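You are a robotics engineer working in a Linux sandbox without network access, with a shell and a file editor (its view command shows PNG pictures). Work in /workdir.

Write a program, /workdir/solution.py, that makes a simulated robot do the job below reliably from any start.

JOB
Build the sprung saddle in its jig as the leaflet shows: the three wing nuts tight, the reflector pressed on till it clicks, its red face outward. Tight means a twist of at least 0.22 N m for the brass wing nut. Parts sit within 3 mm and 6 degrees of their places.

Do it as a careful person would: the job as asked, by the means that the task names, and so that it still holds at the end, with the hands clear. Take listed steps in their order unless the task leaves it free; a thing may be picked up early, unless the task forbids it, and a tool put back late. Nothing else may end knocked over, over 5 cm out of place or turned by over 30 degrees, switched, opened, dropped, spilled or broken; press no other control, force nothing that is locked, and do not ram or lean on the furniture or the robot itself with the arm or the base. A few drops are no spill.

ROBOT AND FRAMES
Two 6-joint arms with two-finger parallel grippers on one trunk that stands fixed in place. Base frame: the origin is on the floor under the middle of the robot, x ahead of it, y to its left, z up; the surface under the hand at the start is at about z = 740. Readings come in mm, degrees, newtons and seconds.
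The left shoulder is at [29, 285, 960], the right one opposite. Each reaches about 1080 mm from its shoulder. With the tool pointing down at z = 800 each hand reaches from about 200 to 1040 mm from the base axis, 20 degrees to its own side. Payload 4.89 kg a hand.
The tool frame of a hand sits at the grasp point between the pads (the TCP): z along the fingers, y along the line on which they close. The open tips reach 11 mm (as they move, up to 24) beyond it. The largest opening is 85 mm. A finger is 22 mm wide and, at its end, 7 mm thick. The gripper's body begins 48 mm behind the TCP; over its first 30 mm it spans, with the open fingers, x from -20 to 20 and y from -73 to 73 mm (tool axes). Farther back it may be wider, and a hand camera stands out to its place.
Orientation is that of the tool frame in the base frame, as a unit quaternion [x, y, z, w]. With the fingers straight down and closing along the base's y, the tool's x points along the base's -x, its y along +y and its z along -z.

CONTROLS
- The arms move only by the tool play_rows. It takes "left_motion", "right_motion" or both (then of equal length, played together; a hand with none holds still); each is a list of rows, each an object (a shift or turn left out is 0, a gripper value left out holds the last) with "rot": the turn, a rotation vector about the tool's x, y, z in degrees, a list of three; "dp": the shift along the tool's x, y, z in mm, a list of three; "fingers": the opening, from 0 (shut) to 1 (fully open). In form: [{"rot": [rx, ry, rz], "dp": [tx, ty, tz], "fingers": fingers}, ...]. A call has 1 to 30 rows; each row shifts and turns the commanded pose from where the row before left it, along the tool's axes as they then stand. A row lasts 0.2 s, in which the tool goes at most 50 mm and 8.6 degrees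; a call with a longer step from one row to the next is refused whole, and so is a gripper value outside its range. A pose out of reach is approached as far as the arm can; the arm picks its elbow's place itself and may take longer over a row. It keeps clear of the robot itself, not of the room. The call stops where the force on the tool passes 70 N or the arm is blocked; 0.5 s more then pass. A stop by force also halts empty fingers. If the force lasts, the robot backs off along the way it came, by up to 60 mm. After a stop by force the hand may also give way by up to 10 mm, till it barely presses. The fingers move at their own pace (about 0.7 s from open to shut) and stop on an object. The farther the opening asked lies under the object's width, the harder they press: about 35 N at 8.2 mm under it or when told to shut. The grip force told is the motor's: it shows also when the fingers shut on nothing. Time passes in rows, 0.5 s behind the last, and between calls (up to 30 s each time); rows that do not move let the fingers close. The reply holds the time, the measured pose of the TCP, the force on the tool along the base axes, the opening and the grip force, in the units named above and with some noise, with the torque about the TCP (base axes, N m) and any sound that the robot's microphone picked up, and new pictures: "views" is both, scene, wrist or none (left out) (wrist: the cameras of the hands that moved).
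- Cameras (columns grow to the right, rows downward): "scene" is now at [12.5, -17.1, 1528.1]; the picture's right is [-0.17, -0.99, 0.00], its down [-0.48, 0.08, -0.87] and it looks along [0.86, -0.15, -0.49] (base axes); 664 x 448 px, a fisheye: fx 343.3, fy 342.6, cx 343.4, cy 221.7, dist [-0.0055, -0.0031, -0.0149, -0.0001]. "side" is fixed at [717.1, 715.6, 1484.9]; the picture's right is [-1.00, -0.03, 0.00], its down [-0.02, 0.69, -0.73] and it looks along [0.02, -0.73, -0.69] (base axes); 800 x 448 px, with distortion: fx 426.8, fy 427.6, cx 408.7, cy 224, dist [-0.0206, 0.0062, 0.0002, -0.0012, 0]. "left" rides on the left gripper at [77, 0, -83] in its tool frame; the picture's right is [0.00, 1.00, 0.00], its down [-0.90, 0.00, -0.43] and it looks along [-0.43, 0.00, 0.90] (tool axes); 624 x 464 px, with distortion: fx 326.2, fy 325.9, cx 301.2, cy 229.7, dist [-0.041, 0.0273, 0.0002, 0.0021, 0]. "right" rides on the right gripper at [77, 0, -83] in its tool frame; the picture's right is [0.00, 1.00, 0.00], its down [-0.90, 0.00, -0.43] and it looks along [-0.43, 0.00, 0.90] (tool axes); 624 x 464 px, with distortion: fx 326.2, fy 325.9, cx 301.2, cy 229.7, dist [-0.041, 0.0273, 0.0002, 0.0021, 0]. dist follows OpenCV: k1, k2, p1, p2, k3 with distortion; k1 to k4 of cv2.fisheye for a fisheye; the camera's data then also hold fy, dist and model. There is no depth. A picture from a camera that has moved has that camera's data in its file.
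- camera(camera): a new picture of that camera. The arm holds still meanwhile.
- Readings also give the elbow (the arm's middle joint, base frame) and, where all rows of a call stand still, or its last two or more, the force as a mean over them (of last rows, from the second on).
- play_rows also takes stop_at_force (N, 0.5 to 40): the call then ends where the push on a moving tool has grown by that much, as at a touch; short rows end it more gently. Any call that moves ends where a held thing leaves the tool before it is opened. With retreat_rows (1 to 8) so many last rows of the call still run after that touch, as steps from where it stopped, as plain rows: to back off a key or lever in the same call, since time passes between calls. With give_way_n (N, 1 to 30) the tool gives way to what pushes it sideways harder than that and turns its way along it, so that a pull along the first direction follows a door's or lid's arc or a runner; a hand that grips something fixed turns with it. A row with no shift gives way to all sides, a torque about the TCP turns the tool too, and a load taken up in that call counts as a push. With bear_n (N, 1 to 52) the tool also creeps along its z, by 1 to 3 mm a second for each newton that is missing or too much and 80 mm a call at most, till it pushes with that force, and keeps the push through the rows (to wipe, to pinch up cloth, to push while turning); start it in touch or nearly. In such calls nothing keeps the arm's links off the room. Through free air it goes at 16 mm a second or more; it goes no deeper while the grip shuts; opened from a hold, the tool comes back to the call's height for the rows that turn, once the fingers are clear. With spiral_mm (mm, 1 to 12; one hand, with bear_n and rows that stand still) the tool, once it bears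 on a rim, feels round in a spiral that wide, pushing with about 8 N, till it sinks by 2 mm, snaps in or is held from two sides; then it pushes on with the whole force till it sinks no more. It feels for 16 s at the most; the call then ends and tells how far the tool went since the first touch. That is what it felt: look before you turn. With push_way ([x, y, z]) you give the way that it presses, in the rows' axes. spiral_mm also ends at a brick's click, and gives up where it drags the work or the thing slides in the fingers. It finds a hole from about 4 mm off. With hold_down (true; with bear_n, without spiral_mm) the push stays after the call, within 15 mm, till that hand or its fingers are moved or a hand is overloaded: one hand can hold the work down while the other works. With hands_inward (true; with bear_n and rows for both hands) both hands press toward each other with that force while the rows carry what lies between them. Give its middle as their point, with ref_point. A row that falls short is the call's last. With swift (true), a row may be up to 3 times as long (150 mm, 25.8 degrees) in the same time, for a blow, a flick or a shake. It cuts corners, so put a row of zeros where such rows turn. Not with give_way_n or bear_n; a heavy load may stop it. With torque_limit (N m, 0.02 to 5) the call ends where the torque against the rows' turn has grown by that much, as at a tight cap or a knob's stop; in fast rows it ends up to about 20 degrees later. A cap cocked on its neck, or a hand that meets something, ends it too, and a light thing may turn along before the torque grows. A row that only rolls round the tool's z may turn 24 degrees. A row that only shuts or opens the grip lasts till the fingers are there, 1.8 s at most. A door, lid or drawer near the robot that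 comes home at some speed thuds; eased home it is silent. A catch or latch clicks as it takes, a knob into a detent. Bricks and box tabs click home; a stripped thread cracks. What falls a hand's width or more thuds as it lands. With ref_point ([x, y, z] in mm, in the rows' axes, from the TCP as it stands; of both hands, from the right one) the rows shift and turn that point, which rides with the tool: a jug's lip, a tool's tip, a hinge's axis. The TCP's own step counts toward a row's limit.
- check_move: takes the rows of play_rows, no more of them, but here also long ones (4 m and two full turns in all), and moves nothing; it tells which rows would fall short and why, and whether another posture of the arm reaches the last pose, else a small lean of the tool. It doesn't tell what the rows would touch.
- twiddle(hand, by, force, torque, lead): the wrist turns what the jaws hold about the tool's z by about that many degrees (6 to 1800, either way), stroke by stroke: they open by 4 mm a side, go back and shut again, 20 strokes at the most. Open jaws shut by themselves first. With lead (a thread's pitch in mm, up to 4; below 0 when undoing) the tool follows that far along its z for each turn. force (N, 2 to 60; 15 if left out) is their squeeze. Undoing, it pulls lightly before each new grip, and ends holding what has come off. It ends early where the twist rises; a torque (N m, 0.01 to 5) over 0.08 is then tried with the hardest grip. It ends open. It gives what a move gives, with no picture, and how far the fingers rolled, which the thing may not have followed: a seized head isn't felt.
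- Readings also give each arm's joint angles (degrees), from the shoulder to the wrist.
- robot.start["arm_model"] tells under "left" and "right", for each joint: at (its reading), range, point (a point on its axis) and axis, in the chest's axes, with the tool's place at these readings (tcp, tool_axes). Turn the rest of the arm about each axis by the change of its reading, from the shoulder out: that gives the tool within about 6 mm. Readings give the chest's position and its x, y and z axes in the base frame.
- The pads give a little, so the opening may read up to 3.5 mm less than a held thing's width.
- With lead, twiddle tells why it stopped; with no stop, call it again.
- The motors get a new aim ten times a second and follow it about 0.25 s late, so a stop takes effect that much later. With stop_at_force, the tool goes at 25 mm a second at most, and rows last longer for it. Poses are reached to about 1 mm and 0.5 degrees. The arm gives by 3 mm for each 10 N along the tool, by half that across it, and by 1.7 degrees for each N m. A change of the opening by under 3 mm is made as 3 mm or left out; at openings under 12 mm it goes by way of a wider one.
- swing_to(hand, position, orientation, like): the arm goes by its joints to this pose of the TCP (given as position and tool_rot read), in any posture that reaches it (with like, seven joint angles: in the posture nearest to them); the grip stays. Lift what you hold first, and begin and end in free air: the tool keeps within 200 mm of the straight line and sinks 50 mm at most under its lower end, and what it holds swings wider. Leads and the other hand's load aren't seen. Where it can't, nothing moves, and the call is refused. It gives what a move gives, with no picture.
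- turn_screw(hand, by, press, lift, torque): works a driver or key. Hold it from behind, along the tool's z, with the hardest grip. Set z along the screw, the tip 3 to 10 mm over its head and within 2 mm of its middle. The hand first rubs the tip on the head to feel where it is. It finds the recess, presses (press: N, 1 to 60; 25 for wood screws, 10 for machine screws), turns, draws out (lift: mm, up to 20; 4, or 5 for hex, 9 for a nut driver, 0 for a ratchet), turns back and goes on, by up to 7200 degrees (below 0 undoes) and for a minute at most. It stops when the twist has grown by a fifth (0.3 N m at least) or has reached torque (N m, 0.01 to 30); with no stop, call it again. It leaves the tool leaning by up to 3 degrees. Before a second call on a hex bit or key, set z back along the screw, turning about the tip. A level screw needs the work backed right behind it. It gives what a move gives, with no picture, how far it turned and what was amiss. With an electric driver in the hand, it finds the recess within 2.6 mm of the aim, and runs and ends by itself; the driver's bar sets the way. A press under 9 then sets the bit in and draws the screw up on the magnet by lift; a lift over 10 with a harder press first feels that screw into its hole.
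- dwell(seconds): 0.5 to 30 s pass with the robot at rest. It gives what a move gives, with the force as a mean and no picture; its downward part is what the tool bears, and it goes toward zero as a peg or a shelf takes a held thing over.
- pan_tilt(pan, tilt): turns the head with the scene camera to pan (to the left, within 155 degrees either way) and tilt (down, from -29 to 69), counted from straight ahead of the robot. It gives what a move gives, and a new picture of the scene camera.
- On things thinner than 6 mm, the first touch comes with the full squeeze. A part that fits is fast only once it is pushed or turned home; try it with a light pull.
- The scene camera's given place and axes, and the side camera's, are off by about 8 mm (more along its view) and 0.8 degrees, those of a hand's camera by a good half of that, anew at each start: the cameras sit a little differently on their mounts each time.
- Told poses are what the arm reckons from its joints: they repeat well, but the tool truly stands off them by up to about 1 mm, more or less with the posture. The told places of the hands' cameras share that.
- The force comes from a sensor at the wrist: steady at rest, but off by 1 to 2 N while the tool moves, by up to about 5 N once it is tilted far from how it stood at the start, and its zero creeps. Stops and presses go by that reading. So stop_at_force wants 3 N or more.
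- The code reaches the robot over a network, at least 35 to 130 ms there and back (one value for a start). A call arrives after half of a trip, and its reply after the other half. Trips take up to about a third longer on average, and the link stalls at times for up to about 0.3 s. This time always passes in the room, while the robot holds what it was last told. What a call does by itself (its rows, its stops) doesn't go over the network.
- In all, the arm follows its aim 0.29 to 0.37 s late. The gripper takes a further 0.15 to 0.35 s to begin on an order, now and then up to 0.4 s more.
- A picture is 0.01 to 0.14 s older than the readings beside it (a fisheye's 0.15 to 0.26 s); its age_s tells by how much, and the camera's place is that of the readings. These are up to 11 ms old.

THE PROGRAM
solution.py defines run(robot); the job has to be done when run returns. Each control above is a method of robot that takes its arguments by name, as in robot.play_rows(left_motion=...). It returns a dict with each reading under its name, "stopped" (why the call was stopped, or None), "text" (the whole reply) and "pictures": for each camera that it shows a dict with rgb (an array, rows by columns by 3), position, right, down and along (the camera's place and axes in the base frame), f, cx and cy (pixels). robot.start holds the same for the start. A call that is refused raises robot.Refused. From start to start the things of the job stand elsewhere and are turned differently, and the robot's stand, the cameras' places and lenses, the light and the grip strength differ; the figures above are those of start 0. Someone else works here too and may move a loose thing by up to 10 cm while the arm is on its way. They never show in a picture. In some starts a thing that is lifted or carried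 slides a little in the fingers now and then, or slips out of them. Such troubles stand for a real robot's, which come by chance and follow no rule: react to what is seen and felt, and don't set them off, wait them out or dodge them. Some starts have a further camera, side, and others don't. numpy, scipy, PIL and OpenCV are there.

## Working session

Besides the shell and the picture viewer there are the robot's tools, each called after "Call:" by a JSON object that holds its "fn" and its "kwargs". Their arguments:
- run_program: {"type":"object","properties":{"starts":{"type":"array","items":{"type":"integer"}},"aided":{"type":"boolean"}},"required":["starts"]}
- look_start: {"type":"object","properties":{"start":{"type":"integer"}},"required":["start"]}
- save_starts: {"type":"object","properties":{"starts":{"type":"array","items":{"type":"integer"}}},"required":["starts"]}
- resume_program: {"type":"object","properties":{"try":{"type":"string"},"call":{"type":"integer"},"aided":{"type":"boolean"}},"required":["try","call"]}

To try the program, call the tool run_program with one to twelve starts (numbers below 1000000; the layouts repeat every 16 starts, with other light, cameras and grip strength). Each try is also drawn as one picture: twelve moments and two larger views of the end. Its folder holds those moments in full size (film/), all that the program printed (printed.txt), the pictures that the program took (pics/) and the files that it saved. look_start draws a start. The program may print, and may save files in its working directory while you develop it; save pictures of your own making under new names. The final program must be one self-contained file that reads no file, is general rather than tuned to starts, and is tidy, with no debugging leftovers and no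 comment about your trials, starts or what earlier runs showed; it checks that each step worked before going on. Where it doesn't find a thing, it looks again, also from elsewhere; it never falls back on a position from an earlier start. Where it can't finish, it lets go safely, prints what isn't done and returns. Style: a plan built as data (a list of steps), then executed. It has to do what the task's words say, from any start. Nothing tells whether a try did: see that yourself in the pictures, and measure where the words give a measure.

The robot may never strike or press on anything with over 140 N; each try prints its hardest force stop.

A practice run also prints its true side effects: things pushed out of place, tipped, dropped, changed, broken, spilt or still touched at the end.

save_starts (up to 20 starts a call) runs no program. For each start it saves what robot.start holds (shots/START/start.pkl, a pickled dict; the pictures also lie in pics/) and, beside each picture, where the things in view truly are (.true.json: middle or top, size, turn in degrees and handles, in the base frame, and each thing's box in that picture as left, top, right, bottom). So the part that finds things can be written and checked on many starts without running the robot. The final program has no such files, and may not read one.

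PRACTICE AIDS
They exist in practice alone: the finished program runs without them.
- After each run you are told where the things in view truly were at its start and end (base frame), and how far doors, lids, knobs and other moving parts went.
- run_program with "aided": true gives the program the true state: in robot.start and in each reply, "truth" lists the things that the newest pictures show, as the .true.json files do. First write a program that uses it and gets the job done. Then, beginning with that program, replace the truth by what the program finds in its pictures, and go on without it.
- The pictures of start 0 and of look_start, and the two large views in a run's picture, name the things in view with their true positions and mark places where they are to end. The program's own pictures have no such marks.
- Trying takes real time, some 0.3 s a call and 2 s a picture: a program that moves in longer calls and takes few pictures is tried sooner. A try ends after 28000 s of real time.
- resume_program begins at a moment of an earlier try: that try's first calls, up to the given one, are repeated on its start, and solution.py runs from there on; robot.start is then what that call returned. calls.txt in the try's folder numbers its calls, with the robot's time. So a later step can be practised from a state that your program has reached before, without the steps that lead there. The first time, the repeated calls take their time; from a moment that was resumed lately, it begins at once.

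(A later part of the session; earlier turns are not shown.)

```bash
cd /workdir && ls dev dev/src && wc -l dev/src/*.py && cat dev/src/10_geometry.py dev/src/20_shapes.py
```

```text
dev:
ba.py
benches.pkl
data.py
det.py
dims.py
dry.py
ed.py
ex1.py
ex2.py
ex3.py
ex4.py
ex5.py
ex6.py
ex7.py
exbase.py
exlib.py
fake.py
lib.py
mk.py
mounts.pkl
mounts0.pkl
prof.py
rect.py
shells.pkl
src
sumry.py
tail.py

dev/src:
10_geometry.py
20_shapes.py
30_views.py
35_paints.py
40_arm.py
50_bench.py
55_plans.py
58_steps.py
60_work.py
  219 dev/src/10_geometry.py
  102 dev/src/20_shapes.py
  165 dev/src/30_views.py
   52 dev/src/35_paints.py
  159 dev/src/40_arm.py
  248 dev/src/50_bench.py
  244 dev/src/55_plans.py
   27 dev/src/58_steps.py
  438 dev/src/60_work.py
 1654 total
from collections import Counter, namedtuple
from contextlib import contextmanager, suppress
from functools import cached_property, lru_cache
from itertools import cycle, product

import cv2
import numpy as np
from scipy.spatial import cKDTree
from scipy.spatial.transform import Rotation

X, Y, Z = np.eye(3)


# ---------------------------------------------------------------- poses (4 x 4, mm and degrees)

def unit(v):
    return v / np.maximum(np.linalg.norm(v, axis=-1, keepdims=True), 1e-9)


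def shift(x=0.0, y=0.0, z=0.0):
    T = np.eye(4)
    T[:3, 3] = x, y, z
    return T


def turn(axis, degrees=1.0):
    T = np.eye(4)
    T[:3, :3] = cv2.Rodrigues(np.radians(degrees) * np.asarray(axis, float))[0]
    return T


def about(point, T):
    return shift(*point) @ T @ shift(*-np.asarray(point))


def nudge(step, pivot=(0, 0, 0)):
    """Six numbers as a shift and a turn about the pivot."""
    return shift(*step[:3]) @ about(pivot, turn(step[3:]))


def inverse(T):
    return np.linalg.inv(T)


def carry(T, points):
    return points @ T[:3, :3].T + T[:3, 3]


def rotvec(T):
    return np.degrees(Rotation.from_matrix(T[:3, :3]).as_rotvec())


def angle(a, b):
    return np.degrees(np.arccos(np.clip(unit(a) @ unit(b), -1, 1)))


def align(a, b):
    """The least turn that takes direction a to direction b."""
    axis = np.cross(a, b)
    return turn(unit(axis) if np.linalg.norm(axis) > 1e-9 else unit(np.cross(a, [0.8, 0.6, 0.01])), angle(a, b))


def heading(v):
    return np.degrees(np.arctan2(v[1], v[0]))


def apart(a, b):
    """The level distance between two points."""
    return np.hypot(a[0] - b[0], a[1] - b[1])


def lattice(*axes):
    return np.stack(np.meshgrid(*axes, indexing="ij"), -1).reshape(-1, len(axes)).astype(float)


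def thin(count, most):
    """Indices of at most so many of count items, evenly spread."""
    return np.linspace(0, count - 1, min(count, most)).astype(int)


# ---------------------------------------------------------------- solids

def polygon_distance(corners, points):
    """Signed distance of plane points from a polygon, below zero inside."""
    near, inside = np.full(len(points), np.inf), np.zeros(len(points), bool)
    for a, b in zip(corners, np.roll(corners, -1, 0)):
        e, w = b - a, points - a
        if a[0] != 0 or b[0] != 0:
            near = np.minimum(near, np.linalg.norm(w - np.clip(w @ e / (e @ e), 0, 1)[:, None] * e, axis=1))
        if e[1] != 0:
            inside ^= ((a[1] > points[:, 1]) != (b[1] > points[:, 1])) & (w[:, 0] < e[0] * w[:, 1] / e[1])
    return np.where(inside, -near, near)


def sides(corners, spacing):
    """For each side of a counter-clockwise polygon: its start, points along it, its way and its outward normal."""
    for a, b in zip(corners, np.roll(corners, -1, 0)):
        n = max(1, round(np.linalg.norm(b - a) / spacing))
        way = unit(b - a)
        yield a, a + np.outer((np.arange(n) + 0.5) / n, b - a), way, np.array([way[1], -way[0]])


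class Piece:
    """A swept polygon. edges: rows of (point, way, the normals of both faces); skin: rows of (point, normal)."""

    def __init__(self, edges, skin, distance, paint, place):
        edges, skin = np.array(edges, float), np.array(skin, float)
        self.edges, self.skin = edges @ place[:3, :3].T, skin @ place[:3, :3].T
        self.edges[:, 0] += place[:3, 3]
        self.skin[:, 0] += place[:3, 3]
        self.paint = paint
        self.distance = lambda points: distance(carry(inverse(place), points))


def lathe(profile, paint, place=np.eye(4), spacing=2.0):
    """A profile of (radius, height) turned about z."""
    profile = np.array(profile, float)
    faces = list(sides(profile, spacing))
    edges, skin = [], []

    def spun(v, a):
        return v[0] * np.cos(a), v[0] * np.sin(a), v[1]

    def ring(radius):
        return np.linspace(0, 2 * np.pi, max(6, round(2 * np.pi * radius / spacing)), endpoint=False)

    for (corner, points, way, normal), (_, _, _, before) in zip(faces, faces[-1:] + faces):
        if corner[0] > 0:
            edges += [(spun(corner, a), (-np.sin(a), np.cos(a), 0), spun(before, a), spun(normal, a))
                      for a in ring(corner[0])]
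        for p in points[points[:, 0] > 0]:
            skin += [(spun(p, a), spun(normal, a)) for a in ring(p[0])]
            if normal[0] > 0.5:
                half = np.pi / 36
                edges += [(spun(p, a), spun(way, a), spun(normal, a - half), spun(normal, a + half))
                          for a in np.arange(36) * 2 * half]
    return Piece(edges, skin, lambda q: polygon_distance(profile, np.c_[np.hypot(q[:, 0], q[:, 1]), q[:, 2]]),
                 paint, place)


def prism(outline, low, high, paint, place=np.eye(4), spacing=2.0):
    """An outline of (x, y) drawn up from z = low to high."""
    outline = np.array(outline, float) + [1e-6, 0]
    faces = list(sides(outline, spacing))
    n = max(1, round((high - low) / spacing))
    levels = low + (np.arange(n) + 0.5) / n * (high - low)
    edges, skin = [], []
    for (corner, points, way, normal), (_, _, _, before) in zip(faces, faces[-1:] + faces):
        edges += [((*corner, z), Z, (*before, 0), (*normal, 0)) for z in levels]
        edges += [((*p, z), (*way, 0), (*normal, 0), cap) for p in points for z, cap in ((low, -Z), (high, Z))]
        skin += [((*p, z), (*normal, 0)) for p in points for z in levels]
    (x0, y0), (x1, y1) = outline.min(0), outline.max(0)
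    grid = np.mgrid[x0 + spacing / 2:x1:spacing, y0 + spacing / 2:y1:spacing].reshape(2, -1).T
    skin += [((*p, z), cap) for p in grid[polygon_distance(outline, grid) < 0] for z, cap in ((low, -Z), (high, Z))]

    def distance(q):
        d = np.c_[polygon_distance(outline, q[:, :2]), np.maximum(low - q[:, 2], q[:, 2] - high)]
        return np.linalg.norm(np.maximum(d, 0), axis=1) + np.minimum(d.max(1), 0)
    return Piece(edges, skin, distance, paint, place)


def tube(inner, outer, low, high, paint, place=np.eye(4)):
    return lathe([(inner, low), (outer, low), (outer, high), (inner, high)], paint, place)


def block(xs, ys, zs, paint, place=np.eye(4)):
    return prism([(xs[0], ys[0]), (xs[1], ys[0]), (xs[1], ys[1]), (xs[0], ys[1])], *zs, paint, place)


class Solid:
    """A union of pieces: its edges, its painted skin, and a grid that tells what is inside."""

    def __init__(self, *pieces, cell=0.6):
        edges, skin, paint = [], [], []
        for piece in pieces:
            e, s = piece.edges, piece.skin
            for other in pieces:
                if other is not piece:
                    off = 0.2 * unit(e[:, 2] - e[:, 3])
                    e = e[np.minimum(other.distance(e[:, 0] + off), other.distance(e[:, 0] - off)) > 0]
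                    s = s[other.distance(s[:, 0] + 0.2 * s[:, 1]) > 0]
            edges.append(e)
            skin.append(s)
            paint += [piece.paint] * len(s)
        self.edges, self.skin, self.paint = np.concatenate(edges), np.concatenate(skin), np.array(paint)
        self.main_paint = np.bincount(self.paint).argmax()
        self.sharp = np.sum(self.edges[:, 2] * self.edges[:, 3], 1) < 0.8
        self.points = np.r_[self.edges[self.sharp, 0], self.skin[:, 0]]
        self.low, self.high, self.cell = self.points.min(0), self.points.max(0), cell
        self.middle, self.radius = (self.low + self.high) / 2, np.linalg.norm(self.high - self.low) / 2
        self.filled = np.zeros(((self.high - self.low) / cell).astype(int) + 2, bool)
        for piece in pieces:
            first, last = ((f(piece.edges[:, 0], 0) - self.low) / cell for f in (np.min, np.max))
            cells = np.mgrid[tuple(slice(max(0, int(a)), int(b) + 1) for a, b in zip(first, last))].reshape(3, -1).T
            cells = cells[piece.distance(self.low + (cells + 0.5) * cell) < -0.55 * cell]
            self.filled[tuple(cells.T)] = True

    def hides(self, points, eye):
        """Which of the points, in the solid's own frame, it hides from the eye."""
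        way = unit(eye - points) + 1e-9
        ends = np.sort([(self.low - points) / way, (self.high - points) / way], 0)
        enter, leave = np.maximum(ends[0].max(1), 0.8), ends[1].min(1)
        hidden, through = np.zeros(len(points), bool), np.flatnonzero(leave > enter)
        if len(through):
            steps = np.arange(0, (leave - enter).max(), 2 * self.cell)
            t = np.minimum(enter[through, None] + steps, leave[through, None])
            cells = (points[through, None] + t[..., None] * way[through, None] - self.low) / self.cell
            hidden[through] = self.filled[tuple(np.maximum(cells, 0).astype(int).transpose(2, 0, 1))].any(1)
        return hidden

    def halo(self, eye, gap):
        """Points around its outline as seen from the eye, so far out."""
        a = np.linspace(0, 2 * np.pi, 16, endpoint=False)
        outward = carry(align(Z, eye - self.middle), np.c_[np.cos(a), np.sin(a), 0 * a])
        points = self.points[thin(len(self.points), 400)]
        corners = points[(unit(points - eye) @ outward.T).argmax(0)] + gap * outward
        steps = np.linalg.norm(np.roll(corners, -1, 0) - corners, axis=1)
        along = np.cumsum(steps) - steps
        return np.transpose([np.interp(np.arange(32) / 32 * steps.sum(), along, c, period=steps.sum()) for c in corners.T])


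# ---------------------------------------------------------------- the kit, the jig and the hand as solids
# A part's origin is the middle of its foot as assembled, z up; x points to the saddle's nose.

BLACK, RED, BRASS, CREAM, STEEL, COIL, ANY = range(7)
STUDS = {"nose": (86.2, 0.0), "rear left": (-62.0, 45.0), "rear right": (-62.0, -45.0)}
STUD_TOP, SHELL_FLOOR, BOARD_THICK, PLATE = 91.6, 3.0, 9.0, 3.0
TAB_X, TAB_TOP = -106.0, 21.5
BOARD = np.array([(-403.5, -150), (396, -150), (396, 150), (-403.5, 150)])
HOLDER = (351.5, 95.0)
LEAFLET = np.array([(-237.0, 0), (227, 0), (227, 310), (-237, 310)])  # with room for its play behind the board
LEAFLET_PLACE = shift(0, -160, -BOARD_THICK) @ turn(X, 115)


def chamfered(inner, outer, height, c):
    return [(inner, 0), (outer - 1.5 * c, 0), (outer, c), (outer, height - c), (outer - 1.5 * c, height),
            (inner, height)]


def make_frame():
    pieces = [tube(11.5, 14.5, PLATE, 34, BLACK), tube(0, 21, 0, PLATE, BLACK),
              block((-115, 0), (-11.1, 11.1), (0, PLATE), BLACK),
              block((TAB_X - 1.25, TAB_X + 1.25), (-7, 7), (PLATE, TAB_TOP), ANY)]
    for p in STUDS.values():
        pieces += [tube(4.9, 15, 0, PLATE, BLACK, shift(*p)),
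                   block((0, np.hypot(*p) - 8), (-9.1, 9.1), (0, PLATE), BLACK, turn(Z, heading(p)))]
    return Solid(*pieces, cell=1.0)


def make_nut():
    wing = [(7, 2.5), (17.7, 8.8), (19, 19.6), (17.1, 22), (11.5, 22), (7, 11.3)]
    return Solid(lathe([(4.3, 0), (9.8, 0), (8, 12.7), (4.3, 12.7)], BRASS),
                 *[prism(wing, -1.8, 1.8, BRASS, turn(Z, a) @ turn(X, 90)) for a in (0, 180)])


def make_reflector():
    return Solid(block((-6.5, 6.5), (-21.5, 21.5), (0, 30), BLACK), block((-9.4, -6.5), (-19.6, 19.6), (2.2, 27.8), RED))


def tray_outline():
    joint = np.arccos(50.2 / 140.2)
    return np.array([(-48.8 + 84.7 * np.cos(a), 84.7 * np.sin(a)) for a in np.linspace(joint, 2 * np.pi - joint, 40)]
                    + [(91.4 + 34.5 * np.cos(a), 34.5 * np.sin(a)) for a in np.linspace(-joint, joint, 16)])


def make_shell():
    """The tray as its floor and the top edge of its rim, and the three studs."""
    tray = prism(TRAY, 0, SHELL_FLOOR, RED, spacing=4)
    tray.edges = tray.edges[tray.edges[:, 3, 2] > 0.9]
    tray.edges[:, 0, 2] = 15.4
    stud = [(0, 0), (3.95, 0), (3.95, STUD_TOP - 0.7), (3.1, STUD_TOP), (0, STUD_TOP)]
    return Solid(tray, *[lathe(stud, ANY, shift(*p)) for p in STUDS.values()], cell=1.2)


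def make_jig():
    """The board with its pegs and the post's holder."""
    pegs = [(-45, 94), (-45, -94), (76.4, 53), (76.4, -53), (135.4, 0), (-143, 0)]
    return Solid(prism(BOARD, -BOARD_THICK, 0, ANY, spacing=8), tube(12.5, 18.7, 0, 13.6, ANY, shift(*HOLDER)),
                 tube(0, 3.5, 0, 14, ANY, shift(351.5, 30)), *[tube(0, 6.3, 0, 20, ANY, shift(*p)) for p in pegs], cell=2.0)


SOLIDS = {
    "buffer": Solid(lathe(chamfered(4.55, 11.95, 9.8, 0.9), CREAM)),
    "seat": Solid(lathe([(4.55, 0), (18.4, 0), (20, 1.1), (20, 7.7), (18.4, 8.8), (11.7, 8.8), (11.7, 12.1),
                         (10.1, 13.2), (4.55, 13.2)], BLACK)),
    "spacer": Solid(lathe(chamfered(4.6, 8.9, 54, 0.4), BRASS)),
    "spring": Solid(lathe([(12.7, 1), (14, 0), (15.1, 0), (16.5, 1), (16.5, 46.5), (15.1, 47.5), (14, 47.5),
                           (12.7, 46.5)], COIL), cell=0.8),
    "cup": Solid(lathe([(4.5, 0), (10.1, 0), (11.7, 1.1), (11.7, 4.4), (18.95, 4.4), (18.95, 11.2), (17.2, 12.4),
                        (4.5, 12.4)], STEEL)),
    "frame": make_frame(),
    "nut": make_nut(),
    "post": Solid(lathe(chamfered(9.55, 10.95, 104.8, 0.4), ANY)),
    "collar": Solid(lathe(chamfered(11.45, 16.95, 13.8, 0.7), RED)),
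    "reflector": make_reflector(),
}
TRAY = tray_outline()
SHELL, JIG = make_shell(), make_jig()
SLOT = Solid(block((-1.8, 1.8), (-7.6, 7.6), (0, 0.4), ANY))


def pad(place=np.eye(4)):
    """A finger's origin is the middle of its pad's end, with y from the pad's face outward."""
    outline = [(-11, -37.5), (11, -37.5), (11, -3), (10.1, -0.9), (8, 0), (-8, 0), (-10.1, -0.9), (-11, -3)]
    return prism(outline, -6.65, -0.05, BLACK, place @ turn(X, 90))


KNUCKLE = [(0, -40), (-13, -60), (-13, -78), (53, -78), (29, -45.5), (14, -44.5), (11, -38.5)]
FINGER = Solid(pad(), block((-7.5, 7.5), (6, 13), (-42, -7), BLACK),
               prism(KNUCKLE, -13.5, 13.5, BLACK, turn(Z, 90) @ turn(X, 90), 3), cell=0.8)
PALM_EDGE = np.array([20.0, 0, -48])
NOMINAL_MOUNT = shift(77, 0, -83) @ turn(Y, -25.5) @ turn(Z, 90)


def tip_reach(width):
    """How far the finger tips reach beyond the TCP at this opening."""
    return np.sqrt(57.15 ** 2 - (width / 2 - 5.6) ** 2) - 32.7


def finger_poses(width):
    return [turn(Z, side) @ shift(0, width / 2, tip_reach(width)) for side in (0, 180)]
```

```bash
cd /workdir && cat dev/src/30_views.py dev/src/35_paints.py dev/src/40_arm.py
```

```text
# ---------------------------------------------------------------- pictures, and fitting solids to their edges

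def blur(image, sigma):
    return cv2.GaussianBlur(image, (0, 0), sigma)


def sample(image, pixels):
    """The image at an array of (column, row)."""
    flat = pixels.reshape(-1, 2).astype(np.float32)
    grid = np.resize(flat, (len(flat) // 1024 + 1, 1024, 2))
    values = cv2.remap(image, grid, None, cv2.INTER_LINEAR)
    return values.reshape(-1, *image.shape[2:])[:len(flat)].reshape(pixels.shape[:-1] + image.shape[2:])


class View:
    """A picture from a hand's camera, with the pose and the opening that the hand had."""

    def __init__(self, arm, picture):
        self.arm, self.hand, self.width, self.rgb = arm, arm.pose, arm.width, picture["rgb"]
        self.focal, self.centre = np.array([picture["f"], picture["fy"]]), np.array([picture["cx"], picture["cy"]])
        self.dist, self.size = picture["dist"], np.array(self.rgb.shape[1::-1])
        self.paints, smooth = None, blur(self.rgb.astype(np.float32), 0.6)
        self.slopes = [cv2.Scharr(smooth, cv2.CV_32F, *way) / 32 for way in ((1, 0), (0, 1))]

    @property
    def eye(self):
        return carry(self.hand, self.arm.mount[:3, 3])

    def project(self, points):
        q = (points - self.eye) @ (self.hand @ self.arm.mount)[:3, :3]
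        x, y = (np.clip(q[..., i] / np.maximum(q[..., 2], 1), -2, 2) for i in (0, 1))
        k1, k2, p1, p2 = self.dist[:4]
        r = x * x + y * y
        f = 1 + k1 * r + k2 * r * r + 2 * (p1 * y + p2 * x)
        return np.stack([x * f + p2 * r, y * f + p1 * r], -1) * self.focal + self.centre

    def shows(self, points, cover=()):
        """Which of the points lie in the picture, hidden neither by the hand nor by the solids of the cover."""
        pixels, palm = self.project(points), self.project(carry(self.hand, PALM_EDGE))[1]
        seen = np.all((pixels > 3) & (pixels < np.minimum(self.size - 4, [np.inf, palm])), 1)
        for solid, pose in [*((FINGER, self.hand @ finger) for finger in finger_poses(self.width)), *cover]:
            back = inverse(pose)
            seen[seen] = ~solid.hides(carry(back, points[seen]), carry(back, self.eye))
        return seen

    def sees(self, solid, pose, points, cover):
        """Which of these points of the solid are in plain view."""
        return self.shows(carry(pose, points), [(solid, pose), *cover])

    def contour(self, solid, pose, most=400, cover=()):
        """The solid's edges that this view has to show: their points, their ways, which are outline, and the
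        length that each stands for."""
        eye, edges = carry(inverse(pose), self.eye), solid.edges
        a, b = (np.einsum("ni,ni->n", eye - edges[:, 0], edges[:, i]) > 0 for i in (2, 3))
        every = np.flatnonzero((a != b) | (a & b & solid.sharp))
        keep = every[thin(len(every), most)]
        keep = keep[self.sees(solid, pose, edges[keep, 0], cover)]
        return carry(pose, edges[keep, 0]), edges[keep, 1] @ pose[:3, :3].T, (a != b)[keep], 2 * max(1, len(every) / most)

    def linearise(self, points):
        """The points' pixels, and how these move with the points."""
        pixels = self.project(points[:, None] + 0.1 * np.eye(4, 3, -1))
        return pixels[:, 0], (pixels[:, 1:] - pixels[:, :1]) / 0.1

    def shifted(self, points, offsets):
        """The columns and rows of the points for each of the offsets."""
        pixels, moves = self.linearise(points)
        return [np.clip(offsets @ moves[..., i].T + pixels[:, i] + 0.5, 0, self.size[i] - 1).astype(int) for i in (0, 1)]

    def across(self, points, ways):
        return unit(self.project(points + 0.1 * ways) - self.project(points))[:, ::-1] * [1, -1]

    def match(self, points, ways, reach):
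        """For edge points: how far off the picture's edge lies, how that changes with the point, and its weight."""
        (pixels, moves), across = self.linearise(points), self.across(points, ways)
        steps = np.arange(-reach - 0.5, reach + 0.6, 0.5)
        gx, gy = (sample(slope, pixels[:, None] + across[:, None] * steps[:, None]) for slope in self.slopes)
        rise, skew = (np.linalg.norm(gx * d[:, None, :1] + gy * d[:, None, 1:], axis=2)
                      for d in (across, across[:, ::-1] * [1, -1]))
        rise = cv2.GaussianBlur(rise, (3, 1), 0, borderType=cv2.BORDER_REPLICATE)
        inner = rise[:, 1:-1]
        peaks = (inner >= rise[:, :-2]) & (inner > rise[:, 2:]) & (inner > 1.7 * skew[:, 1:-1]) & (inner > 1.5)
        best = (np.sqrt(inner) * peaks * np.exp(-1.5 * (steps[1:-1] / reach) ** 2)).argmax(1) + 1
        a, b, c = (rise[np.arange(len(points)), best + i] for i in (-1, 0, 1))
        offsets = steps[best] + np.clip(0.25 * (a - c) / np.minimum(a - 2 * b + c, -1e-6), -0.5, 0.5)
        return offsets, np.einsum("nij,nj->ni", moves, across), peaks.any(1) * b * b / (b * b + 16)

    @cached_property
    def edge_maps(self):
        """For eight directions, how clearly an edge runs across each of them near each pixel."""
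        gx, gy = self.slopes
        rises = [np.linalg.norm(gx * np.float32(np.cos(a)) + gy * np.float32(np.sin(a)), axis=2)
                 for a in np.arange(8) * np.pi / 8]
        clear = [np.maximum(rises[k] - 1.5 * rises[k - 4], 0) ** 2 for k in range(8)]
        return np.uint8([255 * blur(c / (c + 0.1 * rise ** 2 + 25), 1.0) for c, rise in zip(clear, rises)])

    def echo(self, points, ways, offsets):
        """For each offset of the edge points, how many of them come to lie on edges of the picture."""
        (u, v), across = self.shifted(points, offsets), self.across(points, ways)
        return self.edge_maps[np.rint(np.arctan2(across[:, 1], across[:, 0]) * 8 / np.pi).astype(int) % 8, v, u].sum(1) / 255


def adjust(sights, slack, reaches, cover=()):
    """Finds the numbers that lay the solids' edges on those of the pictures.

    sights: (view, solid, its pose as a function of the numbers). slack: how large each number may be.
    reaches: how far edges are sought in each round, in pixels. Also returns the share of edges borne out."""
    stiff, x, share = np.diag(1 / np.square(slack)), np.zeros(len(slack)), 0.0
    for reach in reaches:
        rows = []
        for view, solid, place in sights:
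            pose = place(x)
            points, ways, outline, _ = view.contour(solid, pose, 400 + 4 * int(solid.radius), cover)
            if len(points):
                offsets, pull, weights = view.match(points, ways, reach)
                own = carry(inverse(pose), points)
                slopes = [np.sum((carry(place(x + step), own) - points) * pull, 1) / 0.01
                          for step in 0.01 * np.eye(len(x))]
                rows.append(np.c_[offsets, weights, 0.4 + 0.6 * outline, np.transpose(slopes)])
        if sum(map(len, rows)) < 20:
            return x, 0.0
        rows, step = np.concatenate(rows), np.zeros(len(x))
        (offsets, weights, counts), slopes = rows[:, :3].T, rows[:, 3:]
        for _ in range(6):
            w = weights * counts / (1 + ((offsets - slopes @ step) / (reach / 3)) ** 2) / reach
            step = np.linalg.solve(slopes.T @ (slopes * w[:, None]) + stiff, slopes.T @ (offsets * w) - stiff @ x)
        x = x + step
        share = np.average(weights * np.exp(-(offsets - slopes @ step) ** 2), weights=counts)
    return x, share


def fit(solid, pose, views, slack, reaches=(4, 3, 2, 1.5), cover=()):
    """A solid's pose, bettered from the views, and the share of its edges that they bear out."""
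    def place(x):
        return nudge(x, carry(pose, solid.middle)) @ pose
    x, share = adjust([(view, solid, place) for view in views], slack, reaches, cover)
    return place(x), share


def pad_sights(views):
    return [(view, Solid(*map(pad, finger_poses(view.width)), cell=1.0), lambda x, hand=view.hand: hand @ nudge(x[:6]))
            for view in views]


def find_mount(arm, views):
    """Where a hand's camera truly sits, from the finger pads that it sees at several openings."""
    sights, offsets = pad_sights(views), lattice(*[np.arange(-16, 17)] * 3)
    votes = sum(view.echo(*view.contour(pads, view.hand, 100)[:2], offsets @ view.hand[:3, :3].T)
                for view, pads, _ in sights)
    arm.mount = shift(*-offsets[votes.argmax()]) @ arm.mount
    x, share = adjust(sights, (3, 3, 3, 0.5, 0.5, 0.5), (5, 4, 3, 2, 1.5, 1.5))
    arm.mount = inverse(nudge(x)) @ arm.mount
    return share


def trim_mount(arm, views, shell):
    """Betters the camera's mount with the shell, which has to stand still from view to view."""
    def place(x, hand):
        return hand @ nudge(x[:6]) @ inverse(hand) @ nudge(x[6:], shell[:3, 3]) @ shell
    sights = pad_sights(views) + [(view, SHELL, lambda x, hand=view.hand: place(x, hand)) for view in views]
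    x, share = adjust(sights, (2, 2, 2, 0.4, 0.4, 0.4, 3, 3, 3, 0.05, 0.05, 1), (5, 3, 2, 1.5, 1.5))
    arm.mount = inverse(nudge(x[:6])) @ arm.mount
    return share


# ---------------------------------------------------------------- colours

GROUND_COLOURS = np.log(np.float32([(1, 1, 1), (1.27, 1.06, 0.80), (1.72, 0.49, 0.44)]))  # table, board, shell


def ramp(x, zero, one):
    return np.clip((x - zero) / np.float32(one - zero), 0, 1)


def disc(radius):
    return cv2.getStructuringElement(cv2.MORPH_ELLIPSE, (2 * radius + 1,) * 2)


def read_paints(view, jig):
    """Per pixel, from 0 to 255: the evidence for each paint (170 is none either way), how much it stands out
    from the table, the board and the shell, and how colourful it is."""
    def stencil(outline, pose):
        points = np.concatenate([along for _, along, _, _ in sides(outline, 4)])
        pixels = view.project(carry(jig @ pose, np.pad(points, ((0, 0), (0, 1)))))
        return cv2.fillPoly(np.zeros(view.rgb.shape[:2], np.uint8), [np.rint(pixels).astype(np.int32)], 1)
    zone = np.maximum(stencil(BOARD, np.eye(4)), 2 * stencil(TRAY, shift(z=14)))
    logs = np.log(blur(view.rgb.astype(np.float32), 0.7) + 4)
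    probes = carry(jig, lattice(np.arange(-600, 600, 10), np.arange(-150, 450, 10), [0]))
    u, v = view.project(probes[view.shows(probes)]).astype(int).T
    u, v = u[zone[v, u] < 2], v[zone[v, u] < 2]
    logs -= np.median(logs[v, u] - GROUND_COLOURS[zone[v, u]], 0) if len(u) else np.median(logs, (0, 1))
    red, yellow, bright = logs[..., 0] - logs[..., 1], logs[..., 1] - logs[..., 2], np.log(np.exp(logs).mean(2))
    colourful, scarlet = np.hypot(red, yellow), ramp(red - yellow, 0.2, 0.45)
    grounds = [ramp(colourful, 0.13, 0.06), ramp(np.hypot(red - 0.18, yellow - 0.28), 0.15, 0.07), scarlet]
    bare, lit, light = np.choose(zone, grounds), bright - np.float32([0, 0.04, -0.13])[zone], 0
    for _ in range(3):
        weight = bare * np.exp(-((lit - light) / 0.3) ** 2)
        total, count = (blur(cv2.resize(m, None, fx=1 / 8, fy=1 / 8, interpolation=cv2.INTER_AREA), 5)
                        for m in (weight * lit, weight))
        light = cv2.resize(total / (count + 0.01), tuple(view.size))
    bright = bright - light
    grounds[0] *= ramp(np.abs(bright), 0.35, 0.18)
    grounds[1] *= ramp(bright, -0.8, -0.45)
    ground = np.max([like * cv2.dilate(np.uint8(zone == k), disc(6)) for k, like in enumerate(grounds)], 0)
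    slope = np.hypot(*(cv2.Scharr(np.exp(bright), cv2.CV_32F, *way) / 32 for way in ((1, 0), (0, 1))))
    busy = blur(np.minimum(slope, 0.1), 3)
    grey, brass = ramp(colourful, 0.25, 0.12), ramp(yellow - np.abs(red), 0.18, 0.32)
    paints = [np.maximum(grey * ramp(bright, -0.15, -0.45), ramp(bright, -1.1, -1.5)), scarlet,
              np.maximum(brass, 0.5 * ramp(bright, 0.3, 0.45)), ramp(bright, 0.12, 0.3) * ramp(red, 0.16, 0.1),
              grey * ramp(bright, -0.5, -0.25), ramp(busy, 0.025, 0.055) * (1 - brass) * (1 - scarlet)]
    maps = [(paint - np.maximum(ground, 0.5) + 1) / 1.5 for paint in paints] + [(1.3 - 0.3 * ground) / 1.5]
    maps += [np.maximum(1 - ground, ramp(busy, 0.012, 0.035)), ramp(colourful, 0.2, 0.35)]
    maps = np.uint8(255 * np.dstack(maps) + 0.5)
    maps[stencil(LEAFLET, LEAFLET_PLACE) > 0] = [150] * 7 + [0, 0]
    return maps


# ---------------------------------------------------------------- arms

DOWN, WIDEST, STRETCH, ROLL = turn(Y, 180), 85.0, 810.0, 166.0


def row(step):
    return {"dp": step[:3, 3].tolist(), "rot": rotvec(step).tolist()}


def fingers(opening):
    return {**STILL, "fingers": float(min(1.0, opening / WIDEST))}


def rolls(degrees, pace, pitch=0.0):
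    """Rows that roll the tool about its z, following a thread of this pitch."""
    count = int(abs(degrees) / pace) + 1
    return [row(turn(Z, degrees / count) @ shift(z=pitch * degrees / count / 360))] * count


STILL = row(np.eye(4))


def hand_pose(position, yaw=0.0, lean=0.0):
    """Fingers down with the camera on the robot's side, leaned away from the robot and then turned by yaw."""
    return shift(*position) @ turn(Z, yaw) @ turn(Y, -lean) @ DOWN


def hand_yaw(pose):
    return heading((align(pose[:3, 2], -Z) @ pose)[:3, 0] * -1)


def wrap(degrees, period=360.0):
    return (degrees + period / 2) % period - period / 2


class Trouble(Exception):
    """A step did not work."""


def raised(pose, by):
    return shift(z=by) @ pose


def lean_of(pose):
    return angle(pose[:3, 2], -Z)


class Arm:
    def __init__(self, robot, name):
        self.robot, self.name, self.side = robot, name, 1 if name == "left" else -1
        start = robot.start
        self.base = np.array(start["chest position"]) + start["arm_model"][name]["point"][0]
        self.mount, self.offset, self.load, self.heard = NOMINAL_MOUNT, np.zeros(3), None, ""
        self.read(start)
        self.aim = self.pose

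    def read(self, reply):
        self.reply, self.heard = reply, self.heard + str(reply.get("heard", ""))
        self.pose = shift(*self.offset + reply[self.name + "_position"])
        self.pose[:3, :3] = Rotation.from_quat(reply[self.name + "_tool_rot"]).as_matrix()
        if self.name in reply.get("pictures", {}):
            axes = np.transpose([reply["pictures"][self.name][key] for key in ("right", "down", "along")])
            self.pose[:3, :3] = Rotation.from_matrix(axes @ NOMINAL_MOUNT[:3, :3].T).as_matrix()
        self.width, self.squeeze = reply[self.name + "_width"], reply[self.name + "_grip_force"]
        self.force, self.torque = (np.array(reply[self.name + key]) for key in ("_wrist_force", "_ft_torque"))
        return reply

    def joints(self, pose):
        """For a tool pose: where the wrist's last joint, its middle one and the forearm's end are."""
        wrist = pose[:3, 3] - 242 * pose[:3, 2]
        bearing = np.arctan2(wrist[1] - self.base[1], wrist[0] - self.base[0])
        bearing += self.side * np.arcsin(133 / max(134, apart(wrist, self.base)))
        across, (x, y, z) = np.array([-np.sin(bearing), np.cos(bearing), 0]), pose[:3, 2]
        middle = wrist - 100 * unit(np.array([-z * across[1], z * across[0], x * across[1] - y * across[0]]))
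        return np.array([wrist, middle, middle + self.side * 133 * across])

    def posture(self, pose):
        """For a tool pose: how far the arm is stretched (817 mm at most), and the last joint's angle."""
        wrist, middle, forearm = self.joints(pose)
        return np.linalg.norm(forearm - self.base), heading([pose[:3, 0] @ (middle - wrist), pose[:3, 1] @ (wrist - middle)])

    def strain(self, pose):
        """What it costs to take this pose; infinite where the arm cannot."""
        stretch, roll = self.posture(pose)
        if not 350 < stretch < STRETCH or abs(roll) > ROLL:
            return np.inf
        return 0.2 * max(0, stretch - 785) + 0.02 * abs(roll)

    def drawn_in(self, pose):
        """The pose, or where it is too far, the like of it nearer to the shoulder."""
        while self.posture(pose)[0] > STRETCH + 2:
            pose = shift(*3 * unit(self.base - pose[:3, 3])[:2]) @ pose
        return pose

    def between(self, start, goal, shares):
        """Poses on the straight way from start to goal, rolling the way that the last joint can."""
        tilt = rotvec(align(start[:3, 2], goal[:3, 2]))
        roll = rotvec(inverse(turn(tilt) @ start) @ goal)[2]
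        roll += 360 * round((self.posture(goal)[1] - self.posture(start)[1] - roll) / 360)
        poses = [turn(tilt, s) @ start @ turn(Z, roll * s) for s in shares]
        for pose, s in zip(poses, shares):
            pose[:3, 3] = start[:3, 3] + s * (goal[:3, 3] - start[:3, 3])
        return poses

    def rows(self, goals, pace):
        """Rows through the poses, with a pause at each corner."""
        rows, at = [], self.aim
        for goal in goals:
            eighths = self.between(at, goal, np.linspace(0, 1, 9))
            swing = 8 * rotvec(inverse(eighths[0]) @ eighths[1])
            count = int(max(np.linalg.norm(goal[:3, 3] - at[:3, 3]) / pace, np.linalg.norm(swing) / 8.3)) + 1
            rows += [STILL] * bool(rows)
            for pose in self.between(at, goal, np.arange(1, count + 1) / count):
                rows.append(row(inverse(at) @ pose))
                at = pose
        return rows

    def play(self, rows, **options):
        """Plays rows and keeps track of the commanded pose, from which the next rows will count.
        Tells whether a touch or a twist that was asked for ended them."""
        for first in range(0, len(rows), 30):
            chunk, last = rows[first:first + 30], first + 30 >= len(rows)
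            asked = {key: value for key, value in options.items() if last or key != "views"}
            try:
                stopped = self.read(self.robot.play_rows(**{self.name + "_motion": chunk}, **asked))["stopped"]
            except self.robot.Refused as refusal:
                raise Trouble(f"a move was refused: {refusal}") from None
            for step in chunk:
                self.aim = self.aim @ nudge([*step["dp"], *step["rot"]])
            fell_short = np.linalg.norm((self.pose - self.aim)[:3, 3]) > 5 + 0.4 * np.linalg.norm(self.force)
            if stopped or fell_short or "views" in asked or "bear_n" in asked:
                self.aim = self.pose
            if self.load and not self.load.follow(self):
                raise Trouble(f"the {self.load.thing.kind} left the {self.name} hand")
            if stopped and not {"stop_at_force", "torque_limit"} & set(options):
                raise Trouble(f"the {self.name} hand was stopped: {stopped}")
            if stopped:
                return True
        return False

    def go(self, *goals, opening=None, look=False):
        """Moves through the poses; with look, comes to rest and returns the camera's view."""
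        rows = self.rows(goals, 48) + [STILL] * (2 if look else 0)
        if opening is not None:
            rows[0] = {**fingers(opening), **rows[0]}
        self.play(rows, **({"views": "wrist"} if look else {}))
        if goals and np.linalg.norm((self.pose - goals[-1])[:3, 3]) > 8:
            raise Trouble(f"the {self.name} hand did not get where it was sent")
        return View(self, self.reply["pictures"][self.name]) if look else None

    def feel(self, goal, force=4.0, pace=4.0):
        """Moves slowly toward the pose and stops at a touch; returns how far short of it the hand ends."""
        touched = self.play(self.rows([goal], pace), stop_at_force=force)
        return np.linalg.norm((self.pose - goal)[:3, 3]) if touched else 0.0

    def set_fingers(self, opening):
        self.play([fingers(opening)])
```

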